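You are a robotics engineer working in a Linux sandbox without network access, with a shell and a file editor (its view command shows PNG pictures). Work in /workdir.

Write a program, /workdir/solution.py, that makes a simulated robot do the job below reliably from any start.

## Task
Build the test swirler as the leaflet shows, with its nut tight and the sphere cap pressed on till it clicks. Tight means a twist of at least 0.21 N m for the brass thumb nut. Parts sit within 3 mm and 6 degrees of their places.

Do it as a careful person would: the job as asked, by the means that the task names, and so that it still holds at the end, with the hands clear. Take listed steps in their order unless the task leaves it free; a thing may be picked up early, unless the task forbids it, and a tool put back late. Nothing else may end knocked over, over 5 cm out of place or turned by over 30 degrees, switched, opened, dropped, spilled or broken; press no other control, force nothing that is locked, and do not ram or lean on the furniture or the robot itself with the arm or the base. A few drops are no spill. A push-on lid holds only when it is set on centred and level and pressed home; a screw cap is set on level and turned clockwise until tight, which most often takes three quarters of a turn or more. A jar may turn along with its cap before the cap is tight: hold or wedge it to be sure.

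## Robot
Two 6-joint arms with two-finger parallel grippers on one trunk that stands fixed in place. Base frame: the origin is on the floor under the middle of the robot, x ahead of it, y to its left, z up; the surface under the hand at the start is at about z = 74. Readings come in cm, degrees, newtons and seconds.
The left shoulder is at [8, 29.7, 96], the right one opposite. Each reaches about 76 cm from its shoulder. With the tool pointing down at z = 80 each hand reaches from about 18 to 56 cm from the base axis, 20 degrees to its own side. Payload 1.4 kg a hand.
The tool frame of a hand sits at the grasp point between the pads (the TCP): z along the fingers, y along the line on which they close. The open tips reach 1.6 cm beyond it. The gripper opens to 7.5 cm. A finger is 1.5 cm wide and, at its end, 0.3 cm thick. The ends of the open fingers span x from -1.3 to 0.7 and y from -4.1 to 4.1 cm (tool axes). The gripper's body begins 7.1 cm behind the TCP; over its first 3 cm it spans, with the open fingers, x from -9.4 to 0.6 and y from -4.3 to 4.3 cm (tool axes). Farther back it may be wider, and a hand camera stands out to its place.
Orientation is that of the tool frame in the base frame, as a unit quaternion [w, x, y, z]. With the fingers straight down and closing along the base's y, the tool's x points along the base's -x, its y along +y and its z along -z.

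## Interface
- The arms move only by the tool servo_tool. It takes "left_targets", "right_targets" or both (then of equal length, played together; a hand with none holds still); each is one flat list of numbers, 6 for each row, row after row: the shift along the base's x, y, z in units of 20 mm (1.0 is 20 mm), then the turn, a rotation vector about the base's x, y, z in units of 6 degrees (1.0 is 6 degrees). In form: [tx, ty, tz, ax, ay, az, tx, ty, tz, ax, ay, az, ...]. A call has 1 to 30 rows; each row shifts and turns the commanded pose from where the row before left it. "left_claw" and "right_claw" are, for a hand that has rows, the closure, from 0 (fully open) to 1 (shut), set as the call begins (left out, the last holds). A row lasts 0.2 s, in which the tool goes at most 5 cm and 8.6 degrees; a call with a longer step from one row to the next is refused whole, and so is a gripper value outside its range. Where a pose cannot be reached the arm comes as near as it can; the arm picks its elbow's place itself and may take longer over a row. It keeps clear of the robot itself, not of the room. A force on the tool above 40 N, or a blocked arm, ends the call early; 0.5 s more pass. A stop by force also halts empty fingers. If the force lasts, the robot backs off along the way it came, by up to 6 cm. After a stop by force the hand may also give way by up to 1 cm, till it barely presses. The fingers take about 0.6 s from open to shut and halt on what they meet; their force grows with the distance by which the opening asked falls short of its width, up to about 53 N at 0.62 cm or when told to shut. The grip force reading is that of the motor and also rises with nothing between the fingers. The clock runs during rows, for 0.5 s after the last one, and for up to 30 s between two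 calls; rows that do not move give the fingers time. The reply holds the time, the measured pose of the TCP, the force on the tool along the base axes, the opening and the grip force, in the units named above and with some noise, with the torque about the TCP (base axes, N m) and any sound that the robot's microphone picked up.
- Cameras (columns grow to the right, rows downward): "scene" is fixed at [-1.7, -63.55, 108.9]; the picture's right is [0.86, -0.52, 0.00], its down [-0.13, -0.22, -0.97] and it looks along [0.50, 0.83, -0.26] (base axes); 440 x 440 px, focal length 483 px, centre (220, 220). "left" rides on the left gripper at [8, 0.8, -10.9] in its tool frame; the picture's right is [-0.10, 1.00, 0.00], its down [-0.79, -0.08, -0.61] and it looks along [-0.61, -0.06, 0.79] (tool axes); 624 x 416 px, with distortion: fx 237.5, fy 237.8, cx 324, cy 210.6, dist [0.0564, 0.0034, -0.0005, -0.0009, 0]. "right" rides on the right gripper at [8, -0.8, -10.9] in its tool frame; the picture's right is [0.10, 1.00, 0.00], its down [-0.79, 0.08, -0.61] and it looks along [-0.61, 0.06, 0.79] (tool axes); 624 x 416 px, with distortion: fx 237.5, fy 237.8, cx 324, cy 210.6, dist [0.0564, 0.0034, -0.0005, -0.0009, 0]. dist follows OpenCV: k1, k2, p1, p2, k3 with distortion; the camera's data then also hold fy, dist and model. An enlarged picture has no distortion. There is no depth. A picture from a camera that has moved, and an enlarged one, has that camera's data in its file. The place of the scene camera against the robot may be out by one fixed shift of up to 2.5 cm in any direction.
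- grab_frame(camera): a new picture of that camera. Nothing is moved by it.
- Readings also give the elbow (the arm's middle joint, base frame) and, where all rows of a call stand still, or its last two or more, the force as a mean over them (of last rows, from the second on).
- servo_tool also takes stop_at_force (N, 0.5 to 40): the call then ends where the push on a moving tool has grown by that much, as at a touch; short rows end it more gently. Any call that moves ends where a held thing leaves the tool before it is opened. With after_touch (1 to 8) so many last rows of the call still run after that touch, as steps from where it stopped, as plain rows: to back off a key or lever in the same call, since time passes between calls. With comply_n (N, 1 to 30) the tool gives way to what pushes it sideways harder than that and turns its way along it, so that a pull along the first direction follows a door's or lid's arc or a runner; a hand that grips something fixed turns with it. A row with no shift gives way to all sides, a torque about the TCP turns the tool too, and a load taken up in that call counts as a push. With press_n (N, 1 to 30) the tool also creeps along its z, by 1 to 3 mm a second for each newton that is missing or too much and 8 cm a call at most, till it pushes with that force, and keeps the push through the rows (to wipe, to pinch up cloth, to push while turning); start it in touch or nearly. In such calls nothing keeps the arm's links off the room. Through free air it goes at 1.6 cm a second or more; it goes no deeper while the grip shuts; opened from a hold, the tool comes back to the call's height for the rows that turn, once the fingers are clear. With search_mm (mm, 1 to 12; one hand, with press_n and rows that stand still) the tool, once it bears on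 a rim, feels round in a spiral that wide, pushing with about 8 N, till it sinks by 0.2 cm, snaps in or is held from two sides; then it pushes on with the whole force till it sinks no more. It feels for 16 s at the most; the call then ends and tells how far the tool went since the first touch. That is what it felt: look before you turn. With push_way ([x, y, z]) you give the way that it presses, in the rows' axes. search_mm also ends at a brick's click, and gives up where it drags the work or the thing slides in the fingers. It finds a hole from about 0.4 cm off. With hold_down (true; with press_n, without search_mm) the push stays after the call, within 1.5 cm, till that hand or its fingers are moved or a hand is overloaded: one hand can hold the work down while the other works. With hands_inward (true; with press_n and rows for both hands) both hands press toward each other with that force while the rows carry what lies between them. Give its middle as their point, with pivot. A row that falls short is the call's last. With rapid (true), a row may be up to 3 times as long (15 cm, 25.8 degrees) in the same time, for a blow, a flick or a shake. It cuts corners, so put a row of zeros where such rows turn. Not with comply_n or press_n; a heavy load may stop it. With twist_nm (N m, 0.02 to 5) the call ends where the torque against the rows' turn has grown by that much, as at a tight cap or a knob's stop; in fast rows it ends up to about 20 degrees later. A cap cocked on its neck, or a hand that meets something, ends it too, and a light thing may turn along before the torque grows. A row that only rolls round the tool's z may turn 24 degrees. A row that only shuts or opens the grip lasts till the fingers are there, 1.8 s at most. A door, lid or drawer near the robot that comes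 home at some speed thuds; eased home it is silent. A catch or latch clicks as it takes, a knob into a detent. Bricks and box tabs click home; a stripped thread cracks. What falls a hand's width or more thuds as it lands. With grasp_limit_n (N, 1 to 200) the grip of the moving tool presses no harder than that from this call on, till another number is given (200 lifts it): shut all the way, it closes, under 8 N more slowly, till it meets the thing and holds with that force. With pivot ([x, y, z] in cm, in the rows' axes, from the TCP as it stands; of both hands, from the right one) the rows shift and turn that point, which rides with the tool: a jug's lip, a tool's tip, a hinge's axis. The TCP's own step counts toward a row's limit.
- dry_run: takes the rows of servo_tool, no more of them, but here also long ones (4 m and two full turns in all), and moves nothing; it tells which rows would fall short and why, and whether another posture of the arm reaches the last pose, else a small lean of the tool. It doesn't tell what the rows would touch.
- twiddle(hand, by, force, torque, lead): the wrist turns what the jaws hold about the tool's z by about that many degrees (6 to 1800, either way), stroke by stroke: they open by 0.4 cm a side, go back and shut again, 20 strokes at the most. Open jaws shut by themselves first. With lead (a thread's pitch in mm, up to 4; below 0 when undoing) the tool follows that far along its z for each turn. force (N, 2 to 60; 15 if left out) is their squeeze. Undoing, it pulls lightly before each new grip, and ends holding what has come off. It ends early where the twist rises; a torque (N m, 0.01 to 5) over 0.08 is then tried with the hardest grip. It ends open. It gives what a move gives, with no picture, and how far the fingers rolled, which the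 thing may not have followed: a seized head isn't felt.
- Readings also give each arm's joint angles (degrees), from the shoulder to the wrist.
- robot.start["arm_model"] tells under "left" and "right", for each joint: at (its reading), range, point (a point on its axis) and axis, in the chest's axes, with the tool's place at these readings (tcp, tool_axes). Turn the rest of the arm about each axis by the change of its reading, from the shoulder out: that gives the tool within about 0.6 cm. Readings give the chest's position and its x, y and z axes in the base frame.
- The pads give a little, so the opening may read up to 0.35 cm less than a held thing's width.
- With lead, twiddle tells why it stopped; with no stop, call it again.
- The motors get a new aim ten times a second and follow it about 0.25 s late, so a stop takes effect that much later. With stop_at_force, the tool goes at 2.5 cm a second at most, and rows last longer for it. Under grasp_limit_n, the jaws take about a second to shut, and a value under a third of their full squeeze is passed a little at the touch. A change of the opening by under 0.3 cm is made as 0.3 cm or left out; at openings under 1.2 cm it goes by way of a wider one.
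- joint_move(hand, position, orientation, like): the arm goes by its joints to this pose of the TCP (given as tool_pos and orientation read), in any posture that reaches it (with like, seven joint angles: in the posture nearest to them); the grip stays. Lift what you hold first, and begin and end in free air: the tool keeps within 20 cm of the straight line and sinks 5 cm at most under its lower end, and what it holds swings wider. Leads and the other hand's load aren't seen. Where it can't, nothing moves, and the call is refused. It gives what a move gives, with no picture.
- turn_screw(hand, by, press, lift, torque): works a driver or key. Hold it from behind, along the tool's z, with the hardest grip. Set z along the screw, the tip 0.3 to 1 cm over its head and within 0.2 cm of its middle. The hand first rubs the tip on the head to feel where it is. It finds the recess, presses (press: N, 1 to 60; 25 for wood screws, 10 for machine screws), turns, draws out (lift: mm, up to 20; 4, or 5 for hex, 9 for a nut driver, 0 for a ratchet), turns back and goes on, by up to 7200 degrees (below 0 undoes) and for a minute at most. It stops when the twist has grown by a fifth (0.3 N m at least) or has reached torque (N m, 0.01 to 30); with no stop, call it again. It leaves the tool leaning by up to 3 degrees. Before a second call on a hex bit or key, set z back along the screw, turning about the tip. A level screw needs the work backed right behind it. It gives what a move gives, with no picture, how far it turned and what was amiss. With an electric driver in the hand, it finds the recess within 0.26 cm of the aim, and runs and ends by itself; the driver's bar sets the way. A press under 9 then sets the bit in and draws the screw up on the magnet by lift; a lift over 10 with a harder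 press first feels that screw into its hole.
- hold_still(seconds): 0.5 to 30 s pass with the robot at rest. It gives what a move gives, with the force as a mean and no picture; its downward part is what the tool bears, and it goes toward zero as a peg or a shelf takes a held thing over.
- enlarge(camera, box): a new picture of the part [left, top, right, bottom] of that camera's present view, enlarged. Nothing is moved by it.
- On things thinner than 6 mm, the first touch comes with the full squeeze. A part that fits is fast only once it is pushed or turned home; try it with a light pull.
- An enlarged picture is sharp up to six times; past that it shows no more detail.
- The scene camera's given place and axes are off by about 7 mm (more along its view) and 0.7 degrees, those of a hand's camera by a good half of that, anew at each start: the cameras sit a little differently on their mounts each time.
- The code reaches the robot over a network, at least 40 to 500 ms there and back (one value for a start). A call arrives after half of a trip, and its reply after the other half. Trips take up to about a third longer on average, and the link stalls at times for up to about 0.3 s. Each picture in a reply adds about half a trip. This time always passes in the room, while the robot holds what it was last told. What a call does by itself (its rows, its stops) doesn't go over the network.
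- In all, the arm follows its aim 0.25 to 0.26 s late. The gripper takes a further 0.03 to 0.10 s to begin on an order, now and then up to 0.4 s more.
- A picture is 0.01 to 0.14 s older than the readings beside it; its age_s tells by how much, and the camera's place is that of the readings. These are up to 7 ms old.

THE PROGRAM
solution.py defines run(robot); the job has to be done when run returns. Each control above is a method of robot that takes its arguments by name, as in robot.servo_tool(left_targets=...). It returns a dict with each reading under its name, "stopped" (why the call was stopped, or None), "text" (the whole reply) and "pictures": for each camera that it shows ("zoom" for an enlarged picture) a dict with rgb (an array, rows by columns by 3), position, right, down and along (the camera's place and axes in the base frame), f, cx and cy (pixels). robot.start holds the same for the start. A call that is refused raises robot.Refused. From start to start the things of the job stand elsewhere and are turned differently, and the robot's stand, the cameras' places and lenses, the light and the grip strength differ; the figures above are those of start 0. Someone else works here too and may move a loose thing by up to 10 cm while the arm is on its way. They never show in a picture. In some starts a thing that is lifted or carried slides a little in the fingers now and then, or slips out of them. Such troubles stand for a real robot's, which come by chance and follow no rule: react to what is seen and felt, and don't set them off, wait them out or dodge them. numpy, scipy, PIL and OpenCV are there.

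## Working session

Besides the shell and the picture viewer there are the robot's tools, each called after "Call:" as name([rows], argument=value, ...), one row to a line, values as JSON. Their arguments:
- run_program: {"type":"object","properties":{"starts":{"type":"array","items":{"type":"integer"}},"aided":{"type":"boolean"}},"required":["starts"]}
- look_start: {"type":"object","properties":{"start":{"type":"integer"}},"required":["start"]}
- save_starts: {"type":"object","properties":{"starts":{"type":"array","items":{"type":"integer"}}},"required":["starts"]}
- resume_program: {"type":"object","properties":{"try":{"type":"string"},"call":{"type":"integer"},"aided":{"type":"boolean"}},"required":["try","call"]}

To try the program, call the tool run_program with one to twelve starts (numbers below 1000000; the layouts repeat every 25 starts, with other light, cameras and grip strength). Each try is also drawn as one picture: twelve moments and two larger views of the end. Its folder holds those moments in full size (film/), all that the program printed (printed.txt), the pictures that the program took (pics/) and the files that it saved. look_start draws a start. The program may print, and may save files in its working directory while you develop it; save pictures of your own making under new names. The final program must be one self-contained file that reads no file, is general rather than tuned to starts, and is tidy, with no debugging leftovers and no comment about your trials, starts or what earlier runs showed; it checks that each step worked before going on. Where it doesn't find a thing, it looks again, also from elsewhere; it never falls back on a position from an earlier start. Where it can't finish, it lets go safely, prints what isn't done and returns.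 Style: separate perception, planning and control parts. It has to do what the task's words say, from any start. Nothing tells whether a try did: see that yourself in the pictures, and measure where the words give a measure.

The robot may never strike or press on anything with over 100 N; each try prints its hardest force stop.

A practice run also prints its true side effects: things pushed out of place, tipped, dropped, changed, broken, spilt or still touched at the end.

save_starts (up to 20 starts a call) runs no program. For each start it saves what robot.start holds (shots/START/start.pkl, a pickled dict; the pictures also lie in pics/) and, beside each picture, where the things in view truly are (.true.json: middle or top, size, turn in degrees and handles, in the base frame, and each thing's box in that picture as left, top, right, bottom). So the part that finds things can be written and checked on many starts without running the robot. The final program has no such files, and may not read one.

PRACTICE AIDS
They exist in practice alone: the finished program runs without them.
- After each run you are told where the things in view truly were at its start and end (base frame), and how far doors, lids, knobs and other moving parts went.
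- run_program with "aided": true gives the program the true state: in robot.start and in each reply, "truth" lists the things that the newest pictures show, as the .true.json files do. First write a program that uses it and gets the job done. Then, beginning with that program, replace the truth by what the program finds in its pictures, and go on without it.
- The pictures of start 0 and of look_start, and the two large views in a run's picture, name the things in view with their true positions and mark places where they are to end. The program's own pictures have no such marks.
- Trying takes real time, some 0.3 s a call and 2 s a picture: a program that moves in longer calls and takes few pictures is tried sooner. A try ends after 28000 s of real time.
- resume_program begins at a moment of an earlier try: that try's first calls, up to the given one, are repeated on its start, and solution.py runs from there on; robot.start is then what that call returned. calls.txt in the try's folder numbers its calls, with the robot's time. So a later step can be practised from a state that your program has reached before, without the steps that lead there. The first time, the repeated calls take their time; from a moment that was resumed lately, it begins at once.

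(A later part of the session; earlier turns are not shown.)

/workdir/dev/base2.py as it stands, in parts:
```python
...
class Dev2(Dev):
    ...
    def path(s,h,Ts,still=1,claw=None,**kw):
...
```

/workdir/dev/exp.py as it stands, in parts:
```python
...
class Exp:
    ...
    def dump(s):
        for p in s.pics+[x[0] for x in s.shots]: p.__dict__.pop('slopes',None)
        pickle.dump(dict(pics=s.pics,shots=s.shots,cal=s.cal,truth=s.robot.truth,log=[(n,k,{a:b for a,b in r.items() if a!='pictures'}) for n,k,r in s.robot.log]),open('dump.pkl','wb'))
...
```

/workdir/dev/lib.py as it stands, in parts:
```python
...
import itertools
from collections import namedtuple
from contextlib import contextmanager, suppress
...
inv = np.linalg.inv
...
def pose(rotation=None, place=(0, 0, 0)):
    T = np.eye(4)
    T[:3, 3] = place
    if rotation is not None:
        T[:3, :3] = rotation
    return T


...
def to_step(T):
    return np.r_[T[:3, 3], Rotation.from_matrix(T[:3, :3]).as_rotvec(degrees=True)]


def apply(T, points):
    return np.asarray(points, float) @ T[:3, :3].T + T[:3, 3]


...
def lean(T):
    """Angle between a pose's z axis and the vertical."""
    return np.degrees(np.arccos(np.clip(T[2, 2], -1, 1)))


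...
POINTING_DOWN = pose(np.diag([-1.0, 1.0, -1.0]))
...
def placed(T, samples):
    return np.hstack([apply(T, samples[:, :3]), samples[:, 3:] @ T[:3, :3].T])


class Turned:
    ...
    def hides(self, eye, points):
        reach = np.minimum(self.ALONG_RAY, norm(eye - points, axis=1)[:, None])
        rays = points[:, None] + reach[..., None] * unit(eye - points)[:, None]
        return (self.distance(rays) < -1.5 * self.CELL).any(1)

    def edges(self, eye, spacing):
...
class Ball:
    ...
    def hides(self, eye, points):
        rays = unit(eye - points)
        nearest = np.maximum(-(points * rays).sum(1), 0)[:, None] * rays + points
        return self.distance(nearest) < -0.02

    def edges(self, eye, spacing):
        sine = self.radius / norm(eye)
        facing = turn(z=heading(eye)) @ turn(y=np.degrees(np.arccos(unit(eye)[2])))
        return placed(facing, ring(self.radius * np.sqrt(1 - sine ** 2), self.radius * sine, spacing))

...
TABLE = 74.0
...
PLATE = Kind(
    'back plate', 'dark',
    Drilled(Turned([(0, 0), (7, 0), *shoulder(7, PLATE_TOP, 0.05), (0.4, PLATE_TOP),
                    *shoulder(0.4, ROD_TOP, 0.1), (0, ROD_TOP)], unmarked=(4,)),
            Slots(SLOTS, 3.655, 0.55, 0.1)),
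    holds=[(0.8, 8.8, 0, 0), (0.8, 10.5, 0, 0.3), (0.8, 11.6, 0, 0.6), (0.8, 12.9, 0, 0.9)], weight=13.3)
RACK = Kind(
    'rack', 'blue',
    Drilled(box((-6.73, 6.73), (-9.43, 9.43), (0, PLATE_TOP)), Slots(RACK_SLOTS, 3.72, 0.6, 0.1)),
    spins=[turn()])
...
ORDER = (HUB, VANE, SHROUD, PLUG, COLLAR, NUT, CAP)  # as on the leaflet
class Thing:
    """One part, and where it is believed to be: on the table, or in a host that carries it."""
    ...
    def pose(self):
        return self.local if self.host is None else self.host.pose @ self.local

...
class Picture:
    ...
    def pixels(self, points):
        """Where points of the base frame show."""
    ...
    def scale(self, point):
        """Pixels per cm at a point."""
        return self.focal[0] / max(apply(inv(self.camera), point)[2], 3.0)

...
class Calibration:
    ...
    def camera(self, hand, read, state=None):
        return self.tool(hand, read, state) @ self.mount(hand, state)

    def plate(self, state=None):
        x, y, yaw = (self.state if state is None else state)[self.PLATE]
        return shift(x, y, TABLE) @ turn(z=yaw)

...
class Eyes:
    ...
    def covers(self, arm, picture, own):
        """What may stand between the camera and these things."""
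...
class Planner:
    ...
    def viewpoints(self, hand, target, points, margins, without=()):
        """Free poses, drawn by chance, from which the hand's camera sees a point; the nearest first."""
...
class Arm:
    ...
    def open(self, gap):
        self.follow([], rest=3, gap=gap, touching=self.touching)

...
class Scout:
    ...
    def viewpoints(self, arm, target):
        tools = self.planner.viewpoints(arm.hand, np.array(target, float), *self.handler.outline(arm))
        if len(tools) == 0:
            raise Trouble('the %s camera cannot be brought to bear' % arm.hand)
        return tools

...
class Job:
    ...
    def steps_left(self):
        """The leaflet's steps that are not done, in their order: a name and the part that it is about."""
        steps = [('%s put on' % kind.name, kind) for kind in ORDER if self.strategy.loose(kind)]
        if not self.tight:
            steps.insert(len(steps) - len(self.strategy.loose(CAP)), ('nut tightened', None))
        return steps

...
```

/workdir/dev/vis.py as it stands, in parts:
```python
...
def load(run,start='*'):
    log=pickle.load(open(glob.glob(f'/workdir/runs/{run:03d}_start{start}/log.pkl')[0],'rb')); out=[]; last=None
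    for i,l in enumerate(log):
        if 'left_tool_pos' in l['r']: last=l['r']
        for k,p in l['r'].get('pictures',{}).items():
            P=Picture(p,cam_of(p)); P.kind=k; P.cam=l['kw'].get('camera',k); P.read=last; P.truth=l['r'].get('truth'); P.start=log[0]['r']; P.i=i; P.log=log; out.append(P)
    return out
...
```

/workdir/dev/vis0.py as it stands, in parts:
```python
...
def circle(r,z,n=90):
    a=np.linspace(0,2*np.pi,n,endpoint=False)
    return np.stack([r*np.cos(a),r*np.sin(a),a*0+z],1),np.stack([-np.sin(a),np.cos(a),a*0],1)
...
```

```bash
cd /workdir; cat src/o_scout.py src/p_job.py; cat dev/exp.py; cat solution.py
```

```text
# =============================================================================
# Control: looking round for the things
# =============================================================================

class Scout:
    LOOKOUTS = {'left': ((34, 8), (34, 34), (60, 36), (60, 10)),
                'right': ((34, -8), (58, -6), (56, -30), (34, -32))}

    def __init__(self, handler):
        self.handler, self.world = handler, handler.world
        self.planner, self.eyes = handler.planner, handler.eyes

    def viewpoints(self, arm, target):
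        tools = self.planner.viewpoints(arm.hand, np.array(target, float), *self.handler.outline(arm))
        if len(tools) == 0:
            raise Trouble('the %s camera cannot be brought to bear' % arm.hand)
        return tools

    def face(self, arm, target, among):
        """Brings the camera to one of the nearest viewpoints of a target."""
        tools = self.viewpoints(arm, target)[:among]
        self.handler.travel(arm, min(tools, key=lambda T: norm(difference(arm.pose, T) / [1, 1, 1, 6, 6, 6])))

    def look_round(self):
        views = []
        for hand, spots in self.LOOKOUTS.items():
            arm = self.handler.arm(hand)
            for spot in spots:
                self.face(arm, (*spot, TABLE), 40)
                views.append(self.eyes.view(arm))
        return views

    def explore(self):
        """Calibrates the arms, finds the kit, and maps what stands round it."""
        for hand in HANDS:
            arm = self.handler.arm(hand)
            for gap, doubt in ((5.5, [0.5] * 3 + [0.7] * 3), (2.8, [0.15] * 3 + [0.5] * 3)):
                arm.open(gap)
                if not any(self.eyes.fingers(arm, doubt) for _ in range(3)):
                    raise Trouble('the %s camera does not show the fingers' % hand)
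            arm.open(FULL_GAP)
        for _ in range(4):
            views = self.look_round()
            if self.find_plate(views) and all(self.calibrate(hand, views) for hand in HANDS):
                break
        else:
            raise Trouble('the back plate is not to be seen')
        self.find_missing(views, self.world.plate.middle)
        self.world.surroundings = self.eyes.survey(views).surroundings(self.world.things)

    def find_plate(self, views):
        plate, arm = self.world.plate, self.handler.arm('left')
        for _, place in self.eyes.survey(views).candidates(PLATE)[:3]:
            plate.put(place)
            self.face(arm, plate.middle, 30)
            if self.eyes.sight_plate(arm, rough=True, anew=True):
                return True
        plate.lose()
        return False

    def calibrate(self, hand, views):
        """Sights the plate from many postures; adds the whole views from there to the given ones."""
        arm, misses = self.handler.arm(hand), 0
        tools = self.viewpoints(arm, self.world.plate.pose[:3, 3])
        for count, tool in enumerate(self.planner.varied(hand, tools, 7)):
            self.handler.travel(arm, tool)
            misses += not self.eyes.sight_plate(arm, rough=count < 3)
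            views.append(self.eyes.view(arm))
        return misses <= 2

    def find_missing(self, views, near):
        """Searches the views, and then new ones, for all that is missing; likelier near a point."""
        for attempt in range(4):
            if attempt or not views:
                views += self.look_round()
            survey = self.eyes.survey(views[-8:] if attempt else views)
            for thing in self.world.things:
                if thing.missing:
                    self.find(thing, survey, near)
            missing = [thing.kind.name for thing in self.world.things if thing.missing]
            if not missing:
                return
        raise Trouble('not to be found: ' + ', '.join(missing))

    def find(self, thing, survey, near):
        candidates = survey.candidates(thing.kind)
        note('candidates', thing.kind.name, [(round(float(s), 2), T[:2, 3].round().tolist()) for s, T in candidates])
        candidates.sort(key=lambda found: norm(found[1][:2, 3] - near[:2]) / 60 - found[0])
        for place in [place for _, place in candidates if self.world.unclaimed(place[:3, 3])][:3]:
            hand = 'left' if place[1, 3] > -3 else 'right'
            busy = self.world.carried_by(self.handler.arms[hand])
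            arm = self.handler.arm(other_hand(hand) if busy else hand)
            thing.put(place)
            self.face(arm, thing.middle, 10)
            if self.eyes.identify(arm, thing):
                return
            thing.lose()


# =============================================================================
# The job
# =============================================================================

class Job:
    PATIENCE = 12  # troubles that are worked round before giving up

    def __init__(self, robot):
        start = robot.start
        chains = {hand: Chain(start['arm_model'][hand], np.array(start['chest position'])) for hand in HANDS}
        mounts = {hand: inv(pose_read(start, hand)) @ camera_read(start['pictures'][hand]) for hand in HANDS}
        calibration = Calibration(chains, mounts)
        self.world = World()
        self.arms = {hand: Arm(robot, hand, calibration) for hand in HANDS}
        planner = Planner(self.world, calibration)
        self.strategy = Strategy(self.world, planner)
        self.handler = Handler(self.arms, self.world, planner, Eyes(self.world, calibration))
        self.scout = Scout(self.handler)
        self.explored = self.tight = False
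        self.last_seen = np.zeros(3)

    def steps_left(self):
        """The leaflet's steps that are not done, in their order: a name and the part that it is about."""
        steps = [('%s put on' % kind.name, kind) for kind in ORDER if self.strategy.loose(kind)]
        if not self.tight:
            steps.insert(len(steps) - len(self.strategy.loose(CAP)), ('nut tightened', None))
        return steps

    def in_hand(self):
        return [thing for thing in self.world.things if isinstance(thing.host, Arm)]

    def advance(self):
        """Does the one thing that is due."""
        kind = self.steps_left()[0][1]
        if not self.explored:
            self.scout.explore()
            self.explored = True
        elif any(thing.missing for thing in self.world.things):
            self.scout.find_missing([], self.last_seen)
        elif self.in_hand():
            self.put_away(self.in_hand()[0])
        elif kind is None:
            move = self.strategy.settle_plate()
            if move:
                self.handler.carry(move)
            else:
                Spanner(self.handler).tighten(self.world.all(NUT)[0])
                self.tight = True
        else:
            move = self.strategy.next_move(kind)
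            if move is None:
                raise Trouble('no grip takes the %s to its place' % kind.name)
            self.handler.carry(move)

    def put_away(self, thing):
        arm = self.handler.arm(thing.host.hand)
        target = self.strategy.put_away(arm, thing)
        if target is None:
            raise Trouble('there is nowhere to leave the %s' % thing.kind.name)
        self.handler.put(arm, thing, target)

    def take_stock(self, trouble):
        """Brings the beliefs in line with what went wrong."""
        lost = [trouble.lost] if trouble.lost and not isinstance(trouble.lost.host, Arm) else []
        for thing in self.in_hand():
            thing.host.follow([], rest=4)
            if thing.host.gap < 0.2:
                lost.append(thing)
        for thing in lost:
            self.last_seen = thing.middle
            thing.lose()

    def work(self):
        for _ in range(self.PATIENCE):
            try:
                while self.steps_left():
                    self.advance()
                return
            except Trouble as trouble:
                print('Trouble:', trouble)
                self.take_stock(trouble)

    def withdraw(self):
        """Leaves what the hands hold and takes them clear."""
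        for thing in self.in_hand():
            with suppress(Trouble):
                self.put_away(thing)
        for arm in self.arms.values():
            with suppress(Trouble):
                self.handler.park(arm)


def run(robot):
    job = Job(robot)
    job.work()
    job.withdraw()
    left = [name for name, _ in job.steps_left()]
    print('Not done: ' + ', '.join(left) if left else 'The swirler is built.')
from lib import *
import lib, pickle
np.set_printoptions(precision=2,suppress=True,linewidth=170)
NAMES={'plate':PLATE,'hub':HUB,'vane':VANE,'shroud':SHROUD,'plug':PLUG,'collar':COLLAR,'nut':NUT,'cap':CAP}
def truth_pose(t):
    k=NAMES[t['name'].split()[-1]]
    return k, shift(*t['centre'])@turn(z=t['yaw'])@turn(y=-t['tilt'])@shift(z=-k.height/2)
LOG=[]
def fmt(x): return '['+' '.join('%.2f'%v for v in np.ravel(x))+']' if isinstance(x,np.ndarray) else '%.2f'%x if isinstance(x,float) else str(x)
def note(*a):
    with open('notes.txt','a') as f: print(lib.SPY.n,*map(fmt,a),file=f)
lib.note=note
def shown(picture,f,name,*a):
    import vis,os
    note('  fit',name,f.support,f.count,*a)
    os.makedirs('fits',exist_ok=True)
    im=vis.draw(picture,f.shape,f.pose,f.covers,scale=1,gain=1.3); cv2.putText(im,'%d %s %.2f'%(lib.SPY.n,name,f.support),(4,400),0,.6,(255,255,0),2)
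    cv2.imwrite('fits/%04d_%s.jpg'%(lib.SPY.n,name.split()[-1]),im[...,::-1])
lib.shown=shown
def ours(ts): return [t for t in ts if t['name'] in ('brass thumb nut', 'clamp collar', 'neck plug', 'sphere cap', 'swirler back plate', 'swirler hub', 'swirler shroud', 'swirler vane')]
class Spy:
    def __init__(s,robot): s.r=robot; s.start=robot.start; s.Refused=robot.Refused; s.log=[]; s.truth=robot.start.get('truth'); s.n=0
    def __getattr__(s,name):
        def f(**kw):
            r=getattr(s.r,name)(**kw); s.n+=1; s.truth=r.get('truth',s.truth); s.log.append((name,kw,r)); return r
        return f
class Exp:
    def __init__(s,robot,state=None):
        s.robot=robot=Spy(robot); st=robot.start
        if state: 
            s.cal,s.world,s.start,s.arms=pickle.load(open(state,'rb'))
            for a in s.arms.values(): a.robot=robot
            K={k.name:k for k in (*NAMES.values(),RACK)}
            for t in s.world.things: t.kind=K[t.kind]
            robot.start=s.start
        else:
            chains={h:Chain(st['arm_model'][h],np.array(st['chest position'])) for h in HANDS}
            s.cal=Calibration(chains,{h:inv(pose_read(st,h))@camera_read(st['pictures'][h]) for h in HANDS})
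            s.arms={h:Arm(robot,h,s.cal) for h in HANDS}; s.world=World(); s.start=st
        s.plan=Planner(s.world,s.cal); s.pics=[]; s.shots=[]; s.eyes=Eyes(s.world,s.cal); s.H=Handler(s.arms,s.world,s.plan,s.eyes); s.S=Strategy(s.world,s.plan); lib.SPY=robot
    def save(s,fn='state.pkl'):
        K=[t.kind for t in s.world.things]
        for t in s.world.things: t.kind=t.kind.name
        for a in s.arms.values(): a.robot=None
        pickle.dump((s.cal,s.world,s.start,s.arms),open(fn,'wb'))
        for t,k in zip(s.world.things,K): t.kind=k
        for a in s.arms.values(): a.robot=s.robot
    def tell(s,name):
        return [(t['centre'],t['yaw'],t['tilt']) for t in s.robot.truth if t['name'].endswith(name)]
    def dump(s):
        for p in s.pics+[x[0] for x in s.shots]: p.__dict__.pop('slopes',None)
        pickle.dump(dict(pics=s.pics,shots=s.shots,cal=s.cal,truth=s.robot.truth,log=[(n,k,{a:b for a,b in r.items() if a!='pictures'}) for n,k,r in s.robot.log]),open('dump.pkl','wb'))
    def go(s,h,T): s.H.travel(s.arms[h],T); return True
    def covers(s,h,thing):
        a=s.arms[h]
        return Group([(hand_shape(a.gap),a.pose)]+[(t.kind.shape,t.pose) for t in s.world.things if t is not thing and norm(t.middle-thing.middle)<t.kind.reach+thing.kind.reach+5])
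    def shot(s,h,thing,slack):
        P=apply(thing.pose,thing.kind.points); P=P+unit(P-thing.middle)*slack
        return s.arms[h].picture(P)
    def fingers(s,h):
        a=s.arms[h]
        for gap,d in ((5.5,[.5]*3+[.7]*3),(2.8,[.1]*3+[.5]*3)):
            a.open(gap); p=a.picture(apply(a.pose,[[0,y,z] for y in(-4.5,4.5) for z in (3,-3)])); p.camera=s.cal.mount(h)
            f=Fit(p,finger_edges(a.gap),np.eye(4),d); print(h,'fingers',round(f.support,2),s.cal.learn_fingers(h,inv(p.camera)@f.pose,f.information),round(s.cal.surprise),end='; ')
    def sight(s,h,rough=False,first=False):
        plate=s.world.all(PLATE)[0]; p=s.shot(h,plate,4 if rough else 1); cov=s.covers(h,plate)
        f=max((Fit(p,PLATE.shape,plate.pose@turn(z=a),[2,2,1,2.5,2.5,4] if rough else [.5,.5,.5,1,1,1.5],cov) for a in ((-15,-5,5,15) if rough else (0,))),key=lambda f:f.support)
        if f.support<.55:
            print('weak %.2f'%f.support,end='; '); return s.sight(h,True,first) if not rough else False
        if first: s.cal.put_plate(f.pose)
        ok=s.cal.learn_plate(h,s.arms[h].read,inv(p.camera)@f.pose,f.information); plate.put(s.cal.plate())
        print('%.2f/%d%s'%(f.support,s.cal.surprise,'' if ok else 'X'),end=' '); return ok
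    def park(s,h): s.go(h,shift(25,30 if h=='left' else -30,98)@POINTING_DOWN)
    def whole(s,h):
        p=s.arms[h].picture(); p.hand=h; p.read=s.arms[h].read; p.gap=s.arms[h].gap; p.truth=s.robot.truth; s.pics.append(p)
    def calibrate(s):
        k,T=truth_pose([t for t in s.robot.truth if 'back plate' in t['name']][0]); plate=Thing(k,T); s.world.things.append(plate); first=True
        s.park('right'); rng=np.random.default_rng(0)
        for h,side in (('left',1),('right',-1)):
            s.fingers(h); s.arms[h].open(7.5); base=s.cal.chains[h].base; views=[]
            for _ in range(3000):
                eye=np.r_[rng.uniform(22,50),rng.uniform(-25,25),rng.uniform(100,112)]
                T=aimed(eye,plate.pose[:3,3],heading(plate.pose[:2,3]-base)+rng.uniform(-100,100))
                pts=apply(T,hand_points(7.5))
                if s.plan.joint_room(h,T)>8 and pts[:,2].min()>90 and pts[:,0].max()<60 and abs(pts[:,1]).max()<36 and norm(eye-plate.middle)<42: views.append(T)
                if len(views)>=60: break
            q=s.cal.joints(h,np.array(views)); q=q/[1,1,1,1,1,3]; pick=[int(np.argmin(norm(q-q.mean(0),axis=1)))]
            while len(pick)<7: pick.append(int(np.argmax(norm(q[:,None]-q[pick],axis=2).min(1))))
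            pick=pick[:1]+sorted(pick[1:],key=lambda i:q[i,5])
            for n,i in enumerate(pick):
                s.go(h,views[i]); 
                if s.sight(h,n<3,first): first=False
                s.whole(h)
            for eye,tg in (((24,26,110),(36,34,74)),((36,26,110),(58,36,74)),((24,14,108),(36,4,74))):
                T=aimed(np.array(eye)*[1,side,1],np.array(tg)*[1,side,1],0)
                if s.plan.joint_room(h,T)>3: s.go(h,T); s.whole(h)
                else: print('unreach',eye)
            s.park(h); print()
        for t in ours(s.robot.truth):
            k,T=truth_pose(t)
            if k is PLATE: corr=plate.pose@turn(z=40*round((t['yaw']-heading(plate.pose[:3,0]))/40))@inv(T); print('frame',to_step(corr@T)[[0,1,5]],to_step(T)[[0,1,5]])
        s.corr=corr
    def seed(s,truth):
        for t in ours(truth):
            k,T=truth_pose(t)
            if k is not PLATE: s.world.things.append(Thing(k,s.corr@T))
        v=s.world.all(VANE); R=v[0].pose.copy(); R[:3,3]=np.mean([t.pose[:3,3] for t in v],0); R[2,3]=74
        rack=Thing(RACK,R@shift(.378,.844)); s.world.things.append(rack)
        for t,S in zip(v,RACK_SLOTS): t.put(rack.pose@S@SUNK,rack)
import sys; sys.path.insert(0,'/workdir/dev')
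from exp import *
import traceback,time
def extra(r): return [l for l in r['text'].split('\n') if not l.startswith(('left','right','chest','clock'))]
def run(robot):
    e=Exp(robot,'/workdir/runs/018_start8/s59.pkl')
    try:
        nut=e.world.all(NUT)[0]; arm=e.arms['left']; P=0.125
        axis=shift(44.1,11.3); z=arm.pose[2,3]
        def tool(a,z): return axis@turn(z=a)@shift(z=z)@POINTING_DOWN
        lo,hi=-146,94
        arm.open(3.9)
        arm.follow([tool(a,z) for a in np.linspace(lo,hi,30)[1:]]); now=hi
        arm.settle(tool(hi,z),.1)
        arm.shut()
        def go(b):
            nonlocal now
            n=int((now-b)/8)+1; aa=np.linspace(now,b,n+1)[1:]
            arm.follow([tool(a,z-P*(hi-a)/360) for a in aa],touching=True,rest=3); now=b
            r=arm.reply; q=r['left_joint angles']
            qa=e.cal.chains['left'].joints(arm.aim)
            e.eyes.close_up(arm,nut,1.5)
            note(hi-b,'dz',arm.pose[2,3]-z,'J6',q[6]-qa[5],r['left_ft_torque'],r['left_ft_force'],[x[0][1] for x in (e.tell('brass thumb nut'),e.tell('plate'),e.tell('collar'))],extra(r))
            return abs(r['left_ft_torque'][2])
        go(hi-60); arm.strain(-15); go(hi-90)
        for b in np.arange(hi-110,lo,-12):
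            if go(b)>1.0: break
        arm.strain(0)
        e.H.release(arm,nut,shift(z=-.8)@e.S.plate.pose@NUT.seats[0],e.S.plate)
        note('seated',e.eyes.seated(arm,nut),e.tell('brass thumb nut'))
        e.save('s%d.pkl'%e.robot.n)
        cap=e.world.all(CAP)[0]
        m=e.S.next_move(CAP); tr=m.transfer
        note('==',tr.thing.kind.name,tr.hand,tr.cost,'w',tr.grip.width,'lean',lean(tr.thing.pose@tr.grip.pose@POINTING_DOWN),lean(tr.grip.pose@POINTING_DOWN),'to',m.target.host and m.target.host.kind.name)
        arm=e.H.arm(tr.hand); e.H.take(arm,cap,tr.grip)
        e.H.check_hold(arm,cap); note('local',to_step(cap.local))
        place=e.H.best_place(arm,cap,m.target)
        goal=e.H.line_up(arm,cap,m.target,place)
        arm.glide(raised(goal,2.2)); arm.glide(raised(goal,1.35),.4); arm.settle(raised(goal,1.35))
        np.save('goal.npy',goal); e.save('s%d.pkl'%e.robot.n)
        def tell(x):
            e.eyes.close_up(arm,cap,1.5); note(x,difference(goal,arm.pose),arm.reply[arm.hand+'_ft_force'],e.tell('sphere cap'),extra(arm.reply))
        tell('hover')
        for dz in (.6,.2,-.2):
            arm.glide(raised(goal,dz),.2,touching=True); tell(dz)
        for f in range(4,33,4):
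            if not arm.strain(-f): break
            tell(f)
        arm.strain(0); tell(0)
        e.H.release(arm,cap,e.S.plate.pose@place,e.S.plate)
        note('seated',e.eyes.seated(arm,cap),e.tell('sphere cap'))
    except Exception: traceback.print_exc()
    e.dump()
```

```bash
cd /workdir; mkdir -p bak; cp -r src bak/src_$(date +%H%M); cat dev/vis.py | head -60; cat /tmp/sub.py; cat /tmp/lay.py; cat dev/mont.py; ls runs; ls runs/016_start8 | head -20; df -h /workdir | tail -1
```

```text
import glob, pickle
from lib import *
from base import quatR
from mont import mont
np.set_printoptions(precision=3,suppress=True,linewidth=170)
def cam_of(d):
    u,_,v=np.linalg.svd(np.stack([d['right'],d['down'],d['along']],1)); return pose(u@v,d['position'])
def load(run,start='*'):
    log=pickle.load(open(glob.glob(f'/workdir/runs/{run:03d}_start{start}/log.pkl')[0],'rb')); out=[]; last=None
    for i,l in enumerate(log):
        if 'left_tool_pos' in l['r']: last=l['r']
        for k,p in l['r'].get('pictures',{}).items():
            P=Picture(p,cam_of(p)); P.kind=k; P.cam=l['kw'].get('camera',k); P.read=last; P.truth=l['r'].get('truth'); P.start=log[0]['r']; P.i=i; P.log=log; out.append(P)
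    return out
def draw(pic,shape,T,covers=None,scale=1.5,gain=1.5,im=None,col=(0,255,0)):
    if im is None: im=cv2.resize(np.clip(pic.rgb*gain,0,255).astype(np.uint8),None,fx=scale,fy=scale,interpolation=cv2.INTER_CUBIC)
    eye=pic.camera[:3,3]; s=placed(T,shape.edges(apply(inv(T),eye),6/pic.scale(T[:3,3])))
    if covers is not None: s=s[~covers.hides(eye,s[:,:3])]
    for u,v in pic.pixels(s[:,:3]):
        if abs(u)<5000 and abs(v)<5000: cv2.circle(im,(int((u+.5)*scale*16-8),int((v+.5)*scale*16-8)),10,col,-1,cv2.LINE_AA,4)
    return im
def mkplate(rc=4.7,ang=30,L=3.66,W=.56,c=.1,H=1.4,top=13.55,rimc=.04,rodc=.1,R=7.0):
    body=Turned([(0,0),(R,0),(R,H-rimc),(R-rimc,H),(.4,H),(.4,top-rodc),(.4-rodc,top),(0,top)],unmarked=(4,))
    return Drilled(body,Slots([turn(z=40*k)@shift(rc,0,H)@turn(z=ang) for k in range(9)],L,W,c))
def score(pic,shape,T,covers=None,width=.8):
    f=Fit.__new__(Fit); f.shape=shape; f.guess=T; f.step=np.zeros(6); f.covers=covers; f.picture=pic
    px,n,_=f._samples(); o=np.arange(-3,3.01,.25); s,e=pic.edges_across(px,n,o)
    return (s*np.exp(-.5*(e/width)**2)).max(1).mean()
def refine(make,g,steps,items,rounds=3,doubt=(.05,.05,.05,.3,.3,.3)):
    """items: list of [pics, pose, covers]"""
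    for r in range(rounds):
        sh=make(**g)
        for it in items: it[1]=Fit(it[0][0],sh,it[1],it[3] if len(it)>3 else doubt,it[2]).pose
        for k,d in steps.items():
            ks=np.arange(-3,4); sc=[]
            for j in ks:
                sh=make(**{**g,k:g[k]+j*d}); sc.append(np.mean([score(p,sh,it[1],it[2]) for it in items for p in it[0]]))
            sc=np.array(sc); i=int(np.argmax(sc)); o=0
            if 0<i<6: o=.5*(sc[i-1]-sc[i+1])/(sc[i-1]-2*sc[i]+sc[i+1])
            g[k]=round(float(g[k]+(ks[i]+o)*d),3)
        print(g,round(sc.max(),3),flush=True)
    return g
def sub(f,*pairs):
    s=open('/workdir/src/'+f).read()
    for a,b in zip(pairs[::2],pairs[1::2]):
        assert s.count(a)==1,(f,a,s.count(a)); s=s.replace(a,b)
    open('/workdir/src/'+f,'w').write(s)
import json,glob,pickle,sys
import numpy as np
for s in map(int,sys.argv[1:]):
    th={}
    for c in ('scene','left','right'):
        for t in json.load(open(f'shots/{s}/pics/000_{c}.true.json'))['things']:
            th[(t['name'],tuple(t['centre']))]=t
    st=pickle.load(open(f'shots/{s}/start.pkl','rb'))
    print('start',s,'L',st['left_tool_pos'],'R',st['right_tool_pos'],'chest',st['chest position'],'scene',np.round(st['pictures']['scene']['position'],1))
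    v=[t for t in th.values() if t['name']=='swirler vane']
    if v: print('   vanes',len(v),np.mean([t['centre'] for t in v],0).round(1),v[0]['size'],set(t['yaw'] for t in v),v[0]['foot_top_z'])
    print('   '+'; '.join(f"{t['name'].split()[-1]} {t['centre']} {t['size']} y{t['yaw']:.0f} t{t['tilt']}" for t in sorted(th.values(),key=lambda t:t['name']) if t['name']!='swirler vane'))
import sys
from PIL import Image, ImageDraw
def mont(files,cols=2,scale=1.0,out='/tmp/a.png',label=True):
    ims=[Image.open(f).convert('RGB') if isinstance(f,str) else Image.fromarray(f) for f in files]
    ims=[i.resize((int(i.width*scale),int(i.height*scale)),Image.LANCZOS) for i in ims]
    w=max(i.width for i in ims); h=max(i.height for i in ims)
    rows=(len(ims)+cols-1)//cols
    m=Image.new('RGB',(w*min(cols,len(ims)),h*rows))
    for k,i in enumerate(ims):
        if label and isinstance(files[k],str): ImageDraw.Draw(i).text((3,3),files[k].split('/')[-1],fill=(255,255,0))
        m.paste(i,(w*(k%cols),h*(k//cols)))
    m.save(out)
if __name__=='__main__':
    mont(sys.argv[3:],int(sys.argv[1]),float(sys.argv[2]))
002_start0
003_start0
004_start0
005_start0
006_start0
006_start2
006_start8
007_start0
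007_start7
007_start9
008_start10
008_start8
009_start8
010_start8
011_start8
012_start8
013_start8
014_start8
015_start8
016_start8
017_start8
018_start8
019_start8
020_start8
calls.txt
dump.pkl
film
film.png
fits
notes.txt
pics
printed.txt
s0.pkl
s106.pkl
s129.pkl
s148.pkl
s170.pkl
s190.pkl
s210.pkl
s231.pkl
s250.pkl
s266.pkl
s287.pkl
s306.pkl
/dev/vda        252G  2.4G   79G   3% /
```

```bash
cd /workdir; cat > dev/tail.py <<'EOF'


# ---- development harness ----
import pickle, os, time, traceback, sys
np.set_printoptions(precision=2, suppress=True, linewidth=170)
SPY = None
def fmt(x): return '['+' '.join('%.2f'%v for v in np.ravel(x))+']' if isinstance(x,np.ndarray) else '%.2f'%x if isinstance(x,float) else str(x)
def note(*a):
    if SPY is None: return
    with open('notes.txt','a') as f: print(SPY.n,*map(fmt,a),file=f)
def drawn(pic,shape,T,covers=None,gain=1.3,im=None,col=(0,255,0)):
    if im is None: im=np.clip(pic.rgb*gain,0,255).astype(np.uint8)
    eye=pic.camera[:3,3]; s=placed(T,shape.edges(apply(inv(T),eye),6/pic.scale(T[:3,3])))
    if covers is not None: s=s[~covers.hides(eye,s[:,:3])]
    for u,v in pic.pixels(s[:,:3]):
        if abs(u)<5000 and abs(v)<5000: cv2.circle(im,(int(u*16),int(v*16)),10,col,-1,cv2.LINE_AA,4)
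    return im
def shown(picture,f,name,*a):
    if SPY is None: return
    note('  fit',name,f.support,f.count,*a)
    os.makedirs('fits',exist_ok=True)
    im=drawn(picture,f.shape,f.pose,f.covers); cv2.putText(im,'%d %s %.2f'%(SPY.n,name,f.support),(4,400),0,.6,(255,255,0),2)
    cv2.imwrite('fits/%04d_%s.jpg'%(SPY.n,name.split()[-1]),im[...,::-1])
class Spy:
    def __init__(s,robot,n=0): s.r=robot; s.start=robot.start; s.Refused=robot.Refused; s.log=[]; s.n=n; s.clock=0; s.truth=robot.start.get('truth')
    def __getattr__(s,name):
        def f(**kw):
            r=getattr(s.r,name)(**kw); s.n+=1; s.clock=r.get('clock',s.clock); s.truth=r.get('truth',s.truth)
            s.log.append((s.n,name,kw,{a:b for a,b in r.items() if a!='pictures'}))
            if r.get('heard'): note('HEARD',r['heard'])
            return r
        return f
FIXED={k.name:k for k in (PLATE,RACK,*ORDER)}; FIXED['nowhere']=Thing.NOWHERE
class Saver(pickle.Pickler):
    def persistent_id(s,o):
        if isinstance(o,Spy): return 'robot'
        if isinstance(o,(Kind,np.ndarray)):
            for k,v in FIXED.items():
                if o is v: return k
    def reducer_override(s,o):
        if isinstance(o,Surroundings): return Surroundings,(o.table,o.heights)
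        if isinstance(o,Picture): o.__dict__.pop('slopes',None)
        return NotImplemented
class Loader(pickle.Unpickler):
    robot=None
    def persistent_load(s,k): return s.robot if k=='robot' else FIXED[k]
    def find_class(s,m,n): return globals()[n] if n in globals() and not m.startswith(('numpy','scipy','builtins','collections','copyreg')) else super().find_class(m,n)
def keep(o,fn):
    me=sys.modules.get(Job.__module__)
    if me is None or getattr(me,'Job',None) is not Job:
        import types; me=sys.modules[Job.__module__]=types.ModuleType(Job.__module__); me.__dict__.update(globals())
    with open(fn,'wb') as f: Saver(f).dump(o)
def fetch(fn,robot=None):
    with open(fn,'rb') as f:
        l=Loader(f); l.robot=robot; return l.load()
def revive(folder,n,robot=None):
    if robot is None:
        robot=Spy(type('R',(),dict(start={},Refused=KeyError))())
    robot.start=fetch(folder+'/start.pkl'); robot.n=n
    return fetch('%s/s%d.pkl'%(folder,n),robot)
def spied(cls,name,before=None):
    plain=getattr(cls,name)
    def f(self,*a,**k):
        before(self,*a,**k); return plain(self,*a,**k)
    setattr(cls,name,f)
def _advance(job):
    if SPY is None: return
    note('## clock',SPY.clock,'cpu',time.process_time(),job.steps_left()[0][0]); keep(job,'s%d.pkl'%SPY.n)
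def _carry(h,m):
    t=m.transfer
    note('==',t.thing.kind.name,t.thing.middle,t.hand,'cost',t.cost,'w',t.grip.width,'lean',lean(t.thing.pose@t.grip.pose@POINTING_DOWN),lean(t.grip.pose@POINTING_DOWN),'to',m.target.host.kind.name if m.target.host else to_step(m.target.places[0]))
def _survey(e,views):
    if SPY is not None: keep(views,'views%d.pkl'%SPY.n)
spied(Job,'advance',_advance); spied(Handler,'carry',_carry); spied(Eyes,'survey',_survey)
spied(Job,'take_stock',lambda j,t:note('!! TROUBLE',t))
plain_run=run
def run(robot):
    global SPY
    SPY=Spy(robot)
    try:
        if RESUME:
            job=revive(*RESUME,SPY); Job.__new__=lambda c,*a:job if a else object.__new__(c); Job.__init__=lambda *a:None
        keep(SPY.start,'start.pkl')
        plain_run(SPY)
    except Exception: note(traceback.format_exc()); traceback.print_exc()
    note('## end',SPY.clock,'cpu',time.process_time())
    pickle.dump(SPY.log,open('log.pkl','wb'))
EOF
cat > dev/build.sh <<'EOF'
#!/bin/bash
# build.sh            dev solution;  build.sh RUN N  resume from state;  build.sh final
cd /workdir
cat src/[a-z]_*.py dev/tail.py > dev/lib.py
if [ "$1" = final ]; then cat src/[a-z]_*.py | grep -vE '^\s*(note|shown)\(' > solution.py
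elif [ -n "$1" ]; then (cat dev/lib.py; echo "RESUME=('/workdir/runs/$1',$2)") > solution.py
else (cat dev/lib.py; echo "RESUME=None") > solution.py; fi
python3 -c "import ast;ast.parse(open('solution.py').read())"
EOF
dev/build.sh; cd dev; python3 - <<'EOF'
from lib import *
st=pickle.load(open('/workdir/shots/8/start.pkl','rb'))
r=Spy(type('R',(),dict(start=st,Refused=KeyError))())
j=Job(r); keep(j,'/tmp/s0.pkl'); keep(st,'/tmp/start.pkl'); j2=revive('/tmp',0); print(j2.world.plate.missing,j2.steps_left()[0], os.path.getsize('/tmp/s0.pkl'))
import time
for hand,spots in Scout.LOOKOUTS.items():
    for s in spots:
        t=time.time(); v=j.scout.viewpoints(j.arms[hand],(*s,TABLE)); print(hand,s,len(v),time.time()-t,apply(v[0],[8,0,-10.9]))
EOF
```

```text
True ('hub put on', <lib.Kind object at 0x7f0c6c803b10>) 2530625
left (34, 8) 77 0.0673074722290039 [ 37.74  15.67 102.65]
left (34, 34) 47 0.06528520584106445 [ 27.45  30.45 105.27]
left (60, 36) 121 0.07781314849853516 [42.52 17.15 98.25]
left (60, 10) 111 0.06586313247680664 [ 46.88  22.04 101.51]
right (34, -8) 84 0.06259274482727051 [ 28.5  -10.19 103.16]
right (58, -6) 113 0.06576704978942871 [ 48.31 -15.75 103.31]
right (56, -30) 178 0.07155132293701172 [ 51.99 -34.54 104.38]
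right (34, -32) 123 0.06575894355773926 [ 28.35 -29.55 103.6 ]
```

Call:
run_program(starts=[8])

```text
start 8: the program ran to its end; ended at 1244 s after 639 calls; force stops 0; side effects: none; picture: runs/021_start8/film.png
truly, at the start (base frame, cm): swirler back plate middle [49.9, 7.2, 80.8], turned 87.0 degrees; swirler vane middle [45.6, 31.1, 76.5], turned -95.0 degrees; swirler vane middle [45.1, 24.3, 76.5], turned -95.0 degrees; swirler vane middle [49.4, 30.8, 76.5], turned -95.0 degrees; swirler vane middle [48.9, 24.0, 76.5], turned -95.0 degrees; swirler vane middle [53.2, 30.5, 76.5], turned -95.0 degrees; swirler vane middle [52.6, 23.7, 76.5], turned -95.0 degrees; swirler vane middle [57.0, 30.1, 76.5], turned -95.0 degrees; swirler vane middle [56.4, 23.4, 76.5], turned -95.0 degrees; swirler vane middle [60.8, 29.8, 76.5], turned -95.0 degrees; swirler hub middle [37.9, 31.3, 76.7], turned 37.0 degrees; swirler shroud middle [39.3, -15.8, 76.0], turned 36.0 degrees; neck plug middle [32.6, 17.8, 75.1], turned 135.0 degrees; clamp collar middle [53.3, -9.5, 74.4], turned 34.0 degrees; brass thumb nut middle [31.1, 7.1, 74.7], turned -154.0 degrees; sphere cap middle [37.2, 2.4, 75.0], turned 76.0 degrees
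truly, at the end (base frame, cm): swirler back plate middle [42.6, 10.6, 80.8], turned -59.0 degrees; swirler vane middle [37.8, 10.5, 76.5], turned 31.0 degrees; swirler vane middle [41.8, 5.9, 76.5], turned 111.0 degrees; swirler vane middle [44.8, 14.7, 76.5], turned -89.0 degrees; swirler vane middle [39.0, 7.5, 76.5], turned -109.0 degrees; swirler vane middle [41.7, 15.2, 76.5], turned 131.0 degrees; swirler vane middle [45.0, 6.5, 76.5], turned 151.0 degrees; swirler vane middle [46.9, 12.3, 76.5], turned 52.0 degrees; swirler hub middle [42.6, 10.6, 78.1], turned 16.0 degrees; swirler shroud middle [42.5, 10.7, 80.0], turned 61.0 degrees; neck plug middle [42.5, 10.6, 82.5], turned -172.0 degrees; clamp collar middle [42.6, 10.6, 84.0], turned 51.0 degrees; brass thumb nut middle [42.6, 10.6, 85.2], turned 18.0 degrees; sphere cap middle [42.6, 10.6, 88.2], turned 146.0 degrees; rest button middle [39.1, -33.5, 76.3], turned -90.0 degrees; locating dowel middle [39.1, -38.5, 77.2], turned -90.0 degrees
Trouble: no free way for the left arm
Trouble: no free way for the left arm
Trouble: no free way for the left arm
The swirler is built.
```

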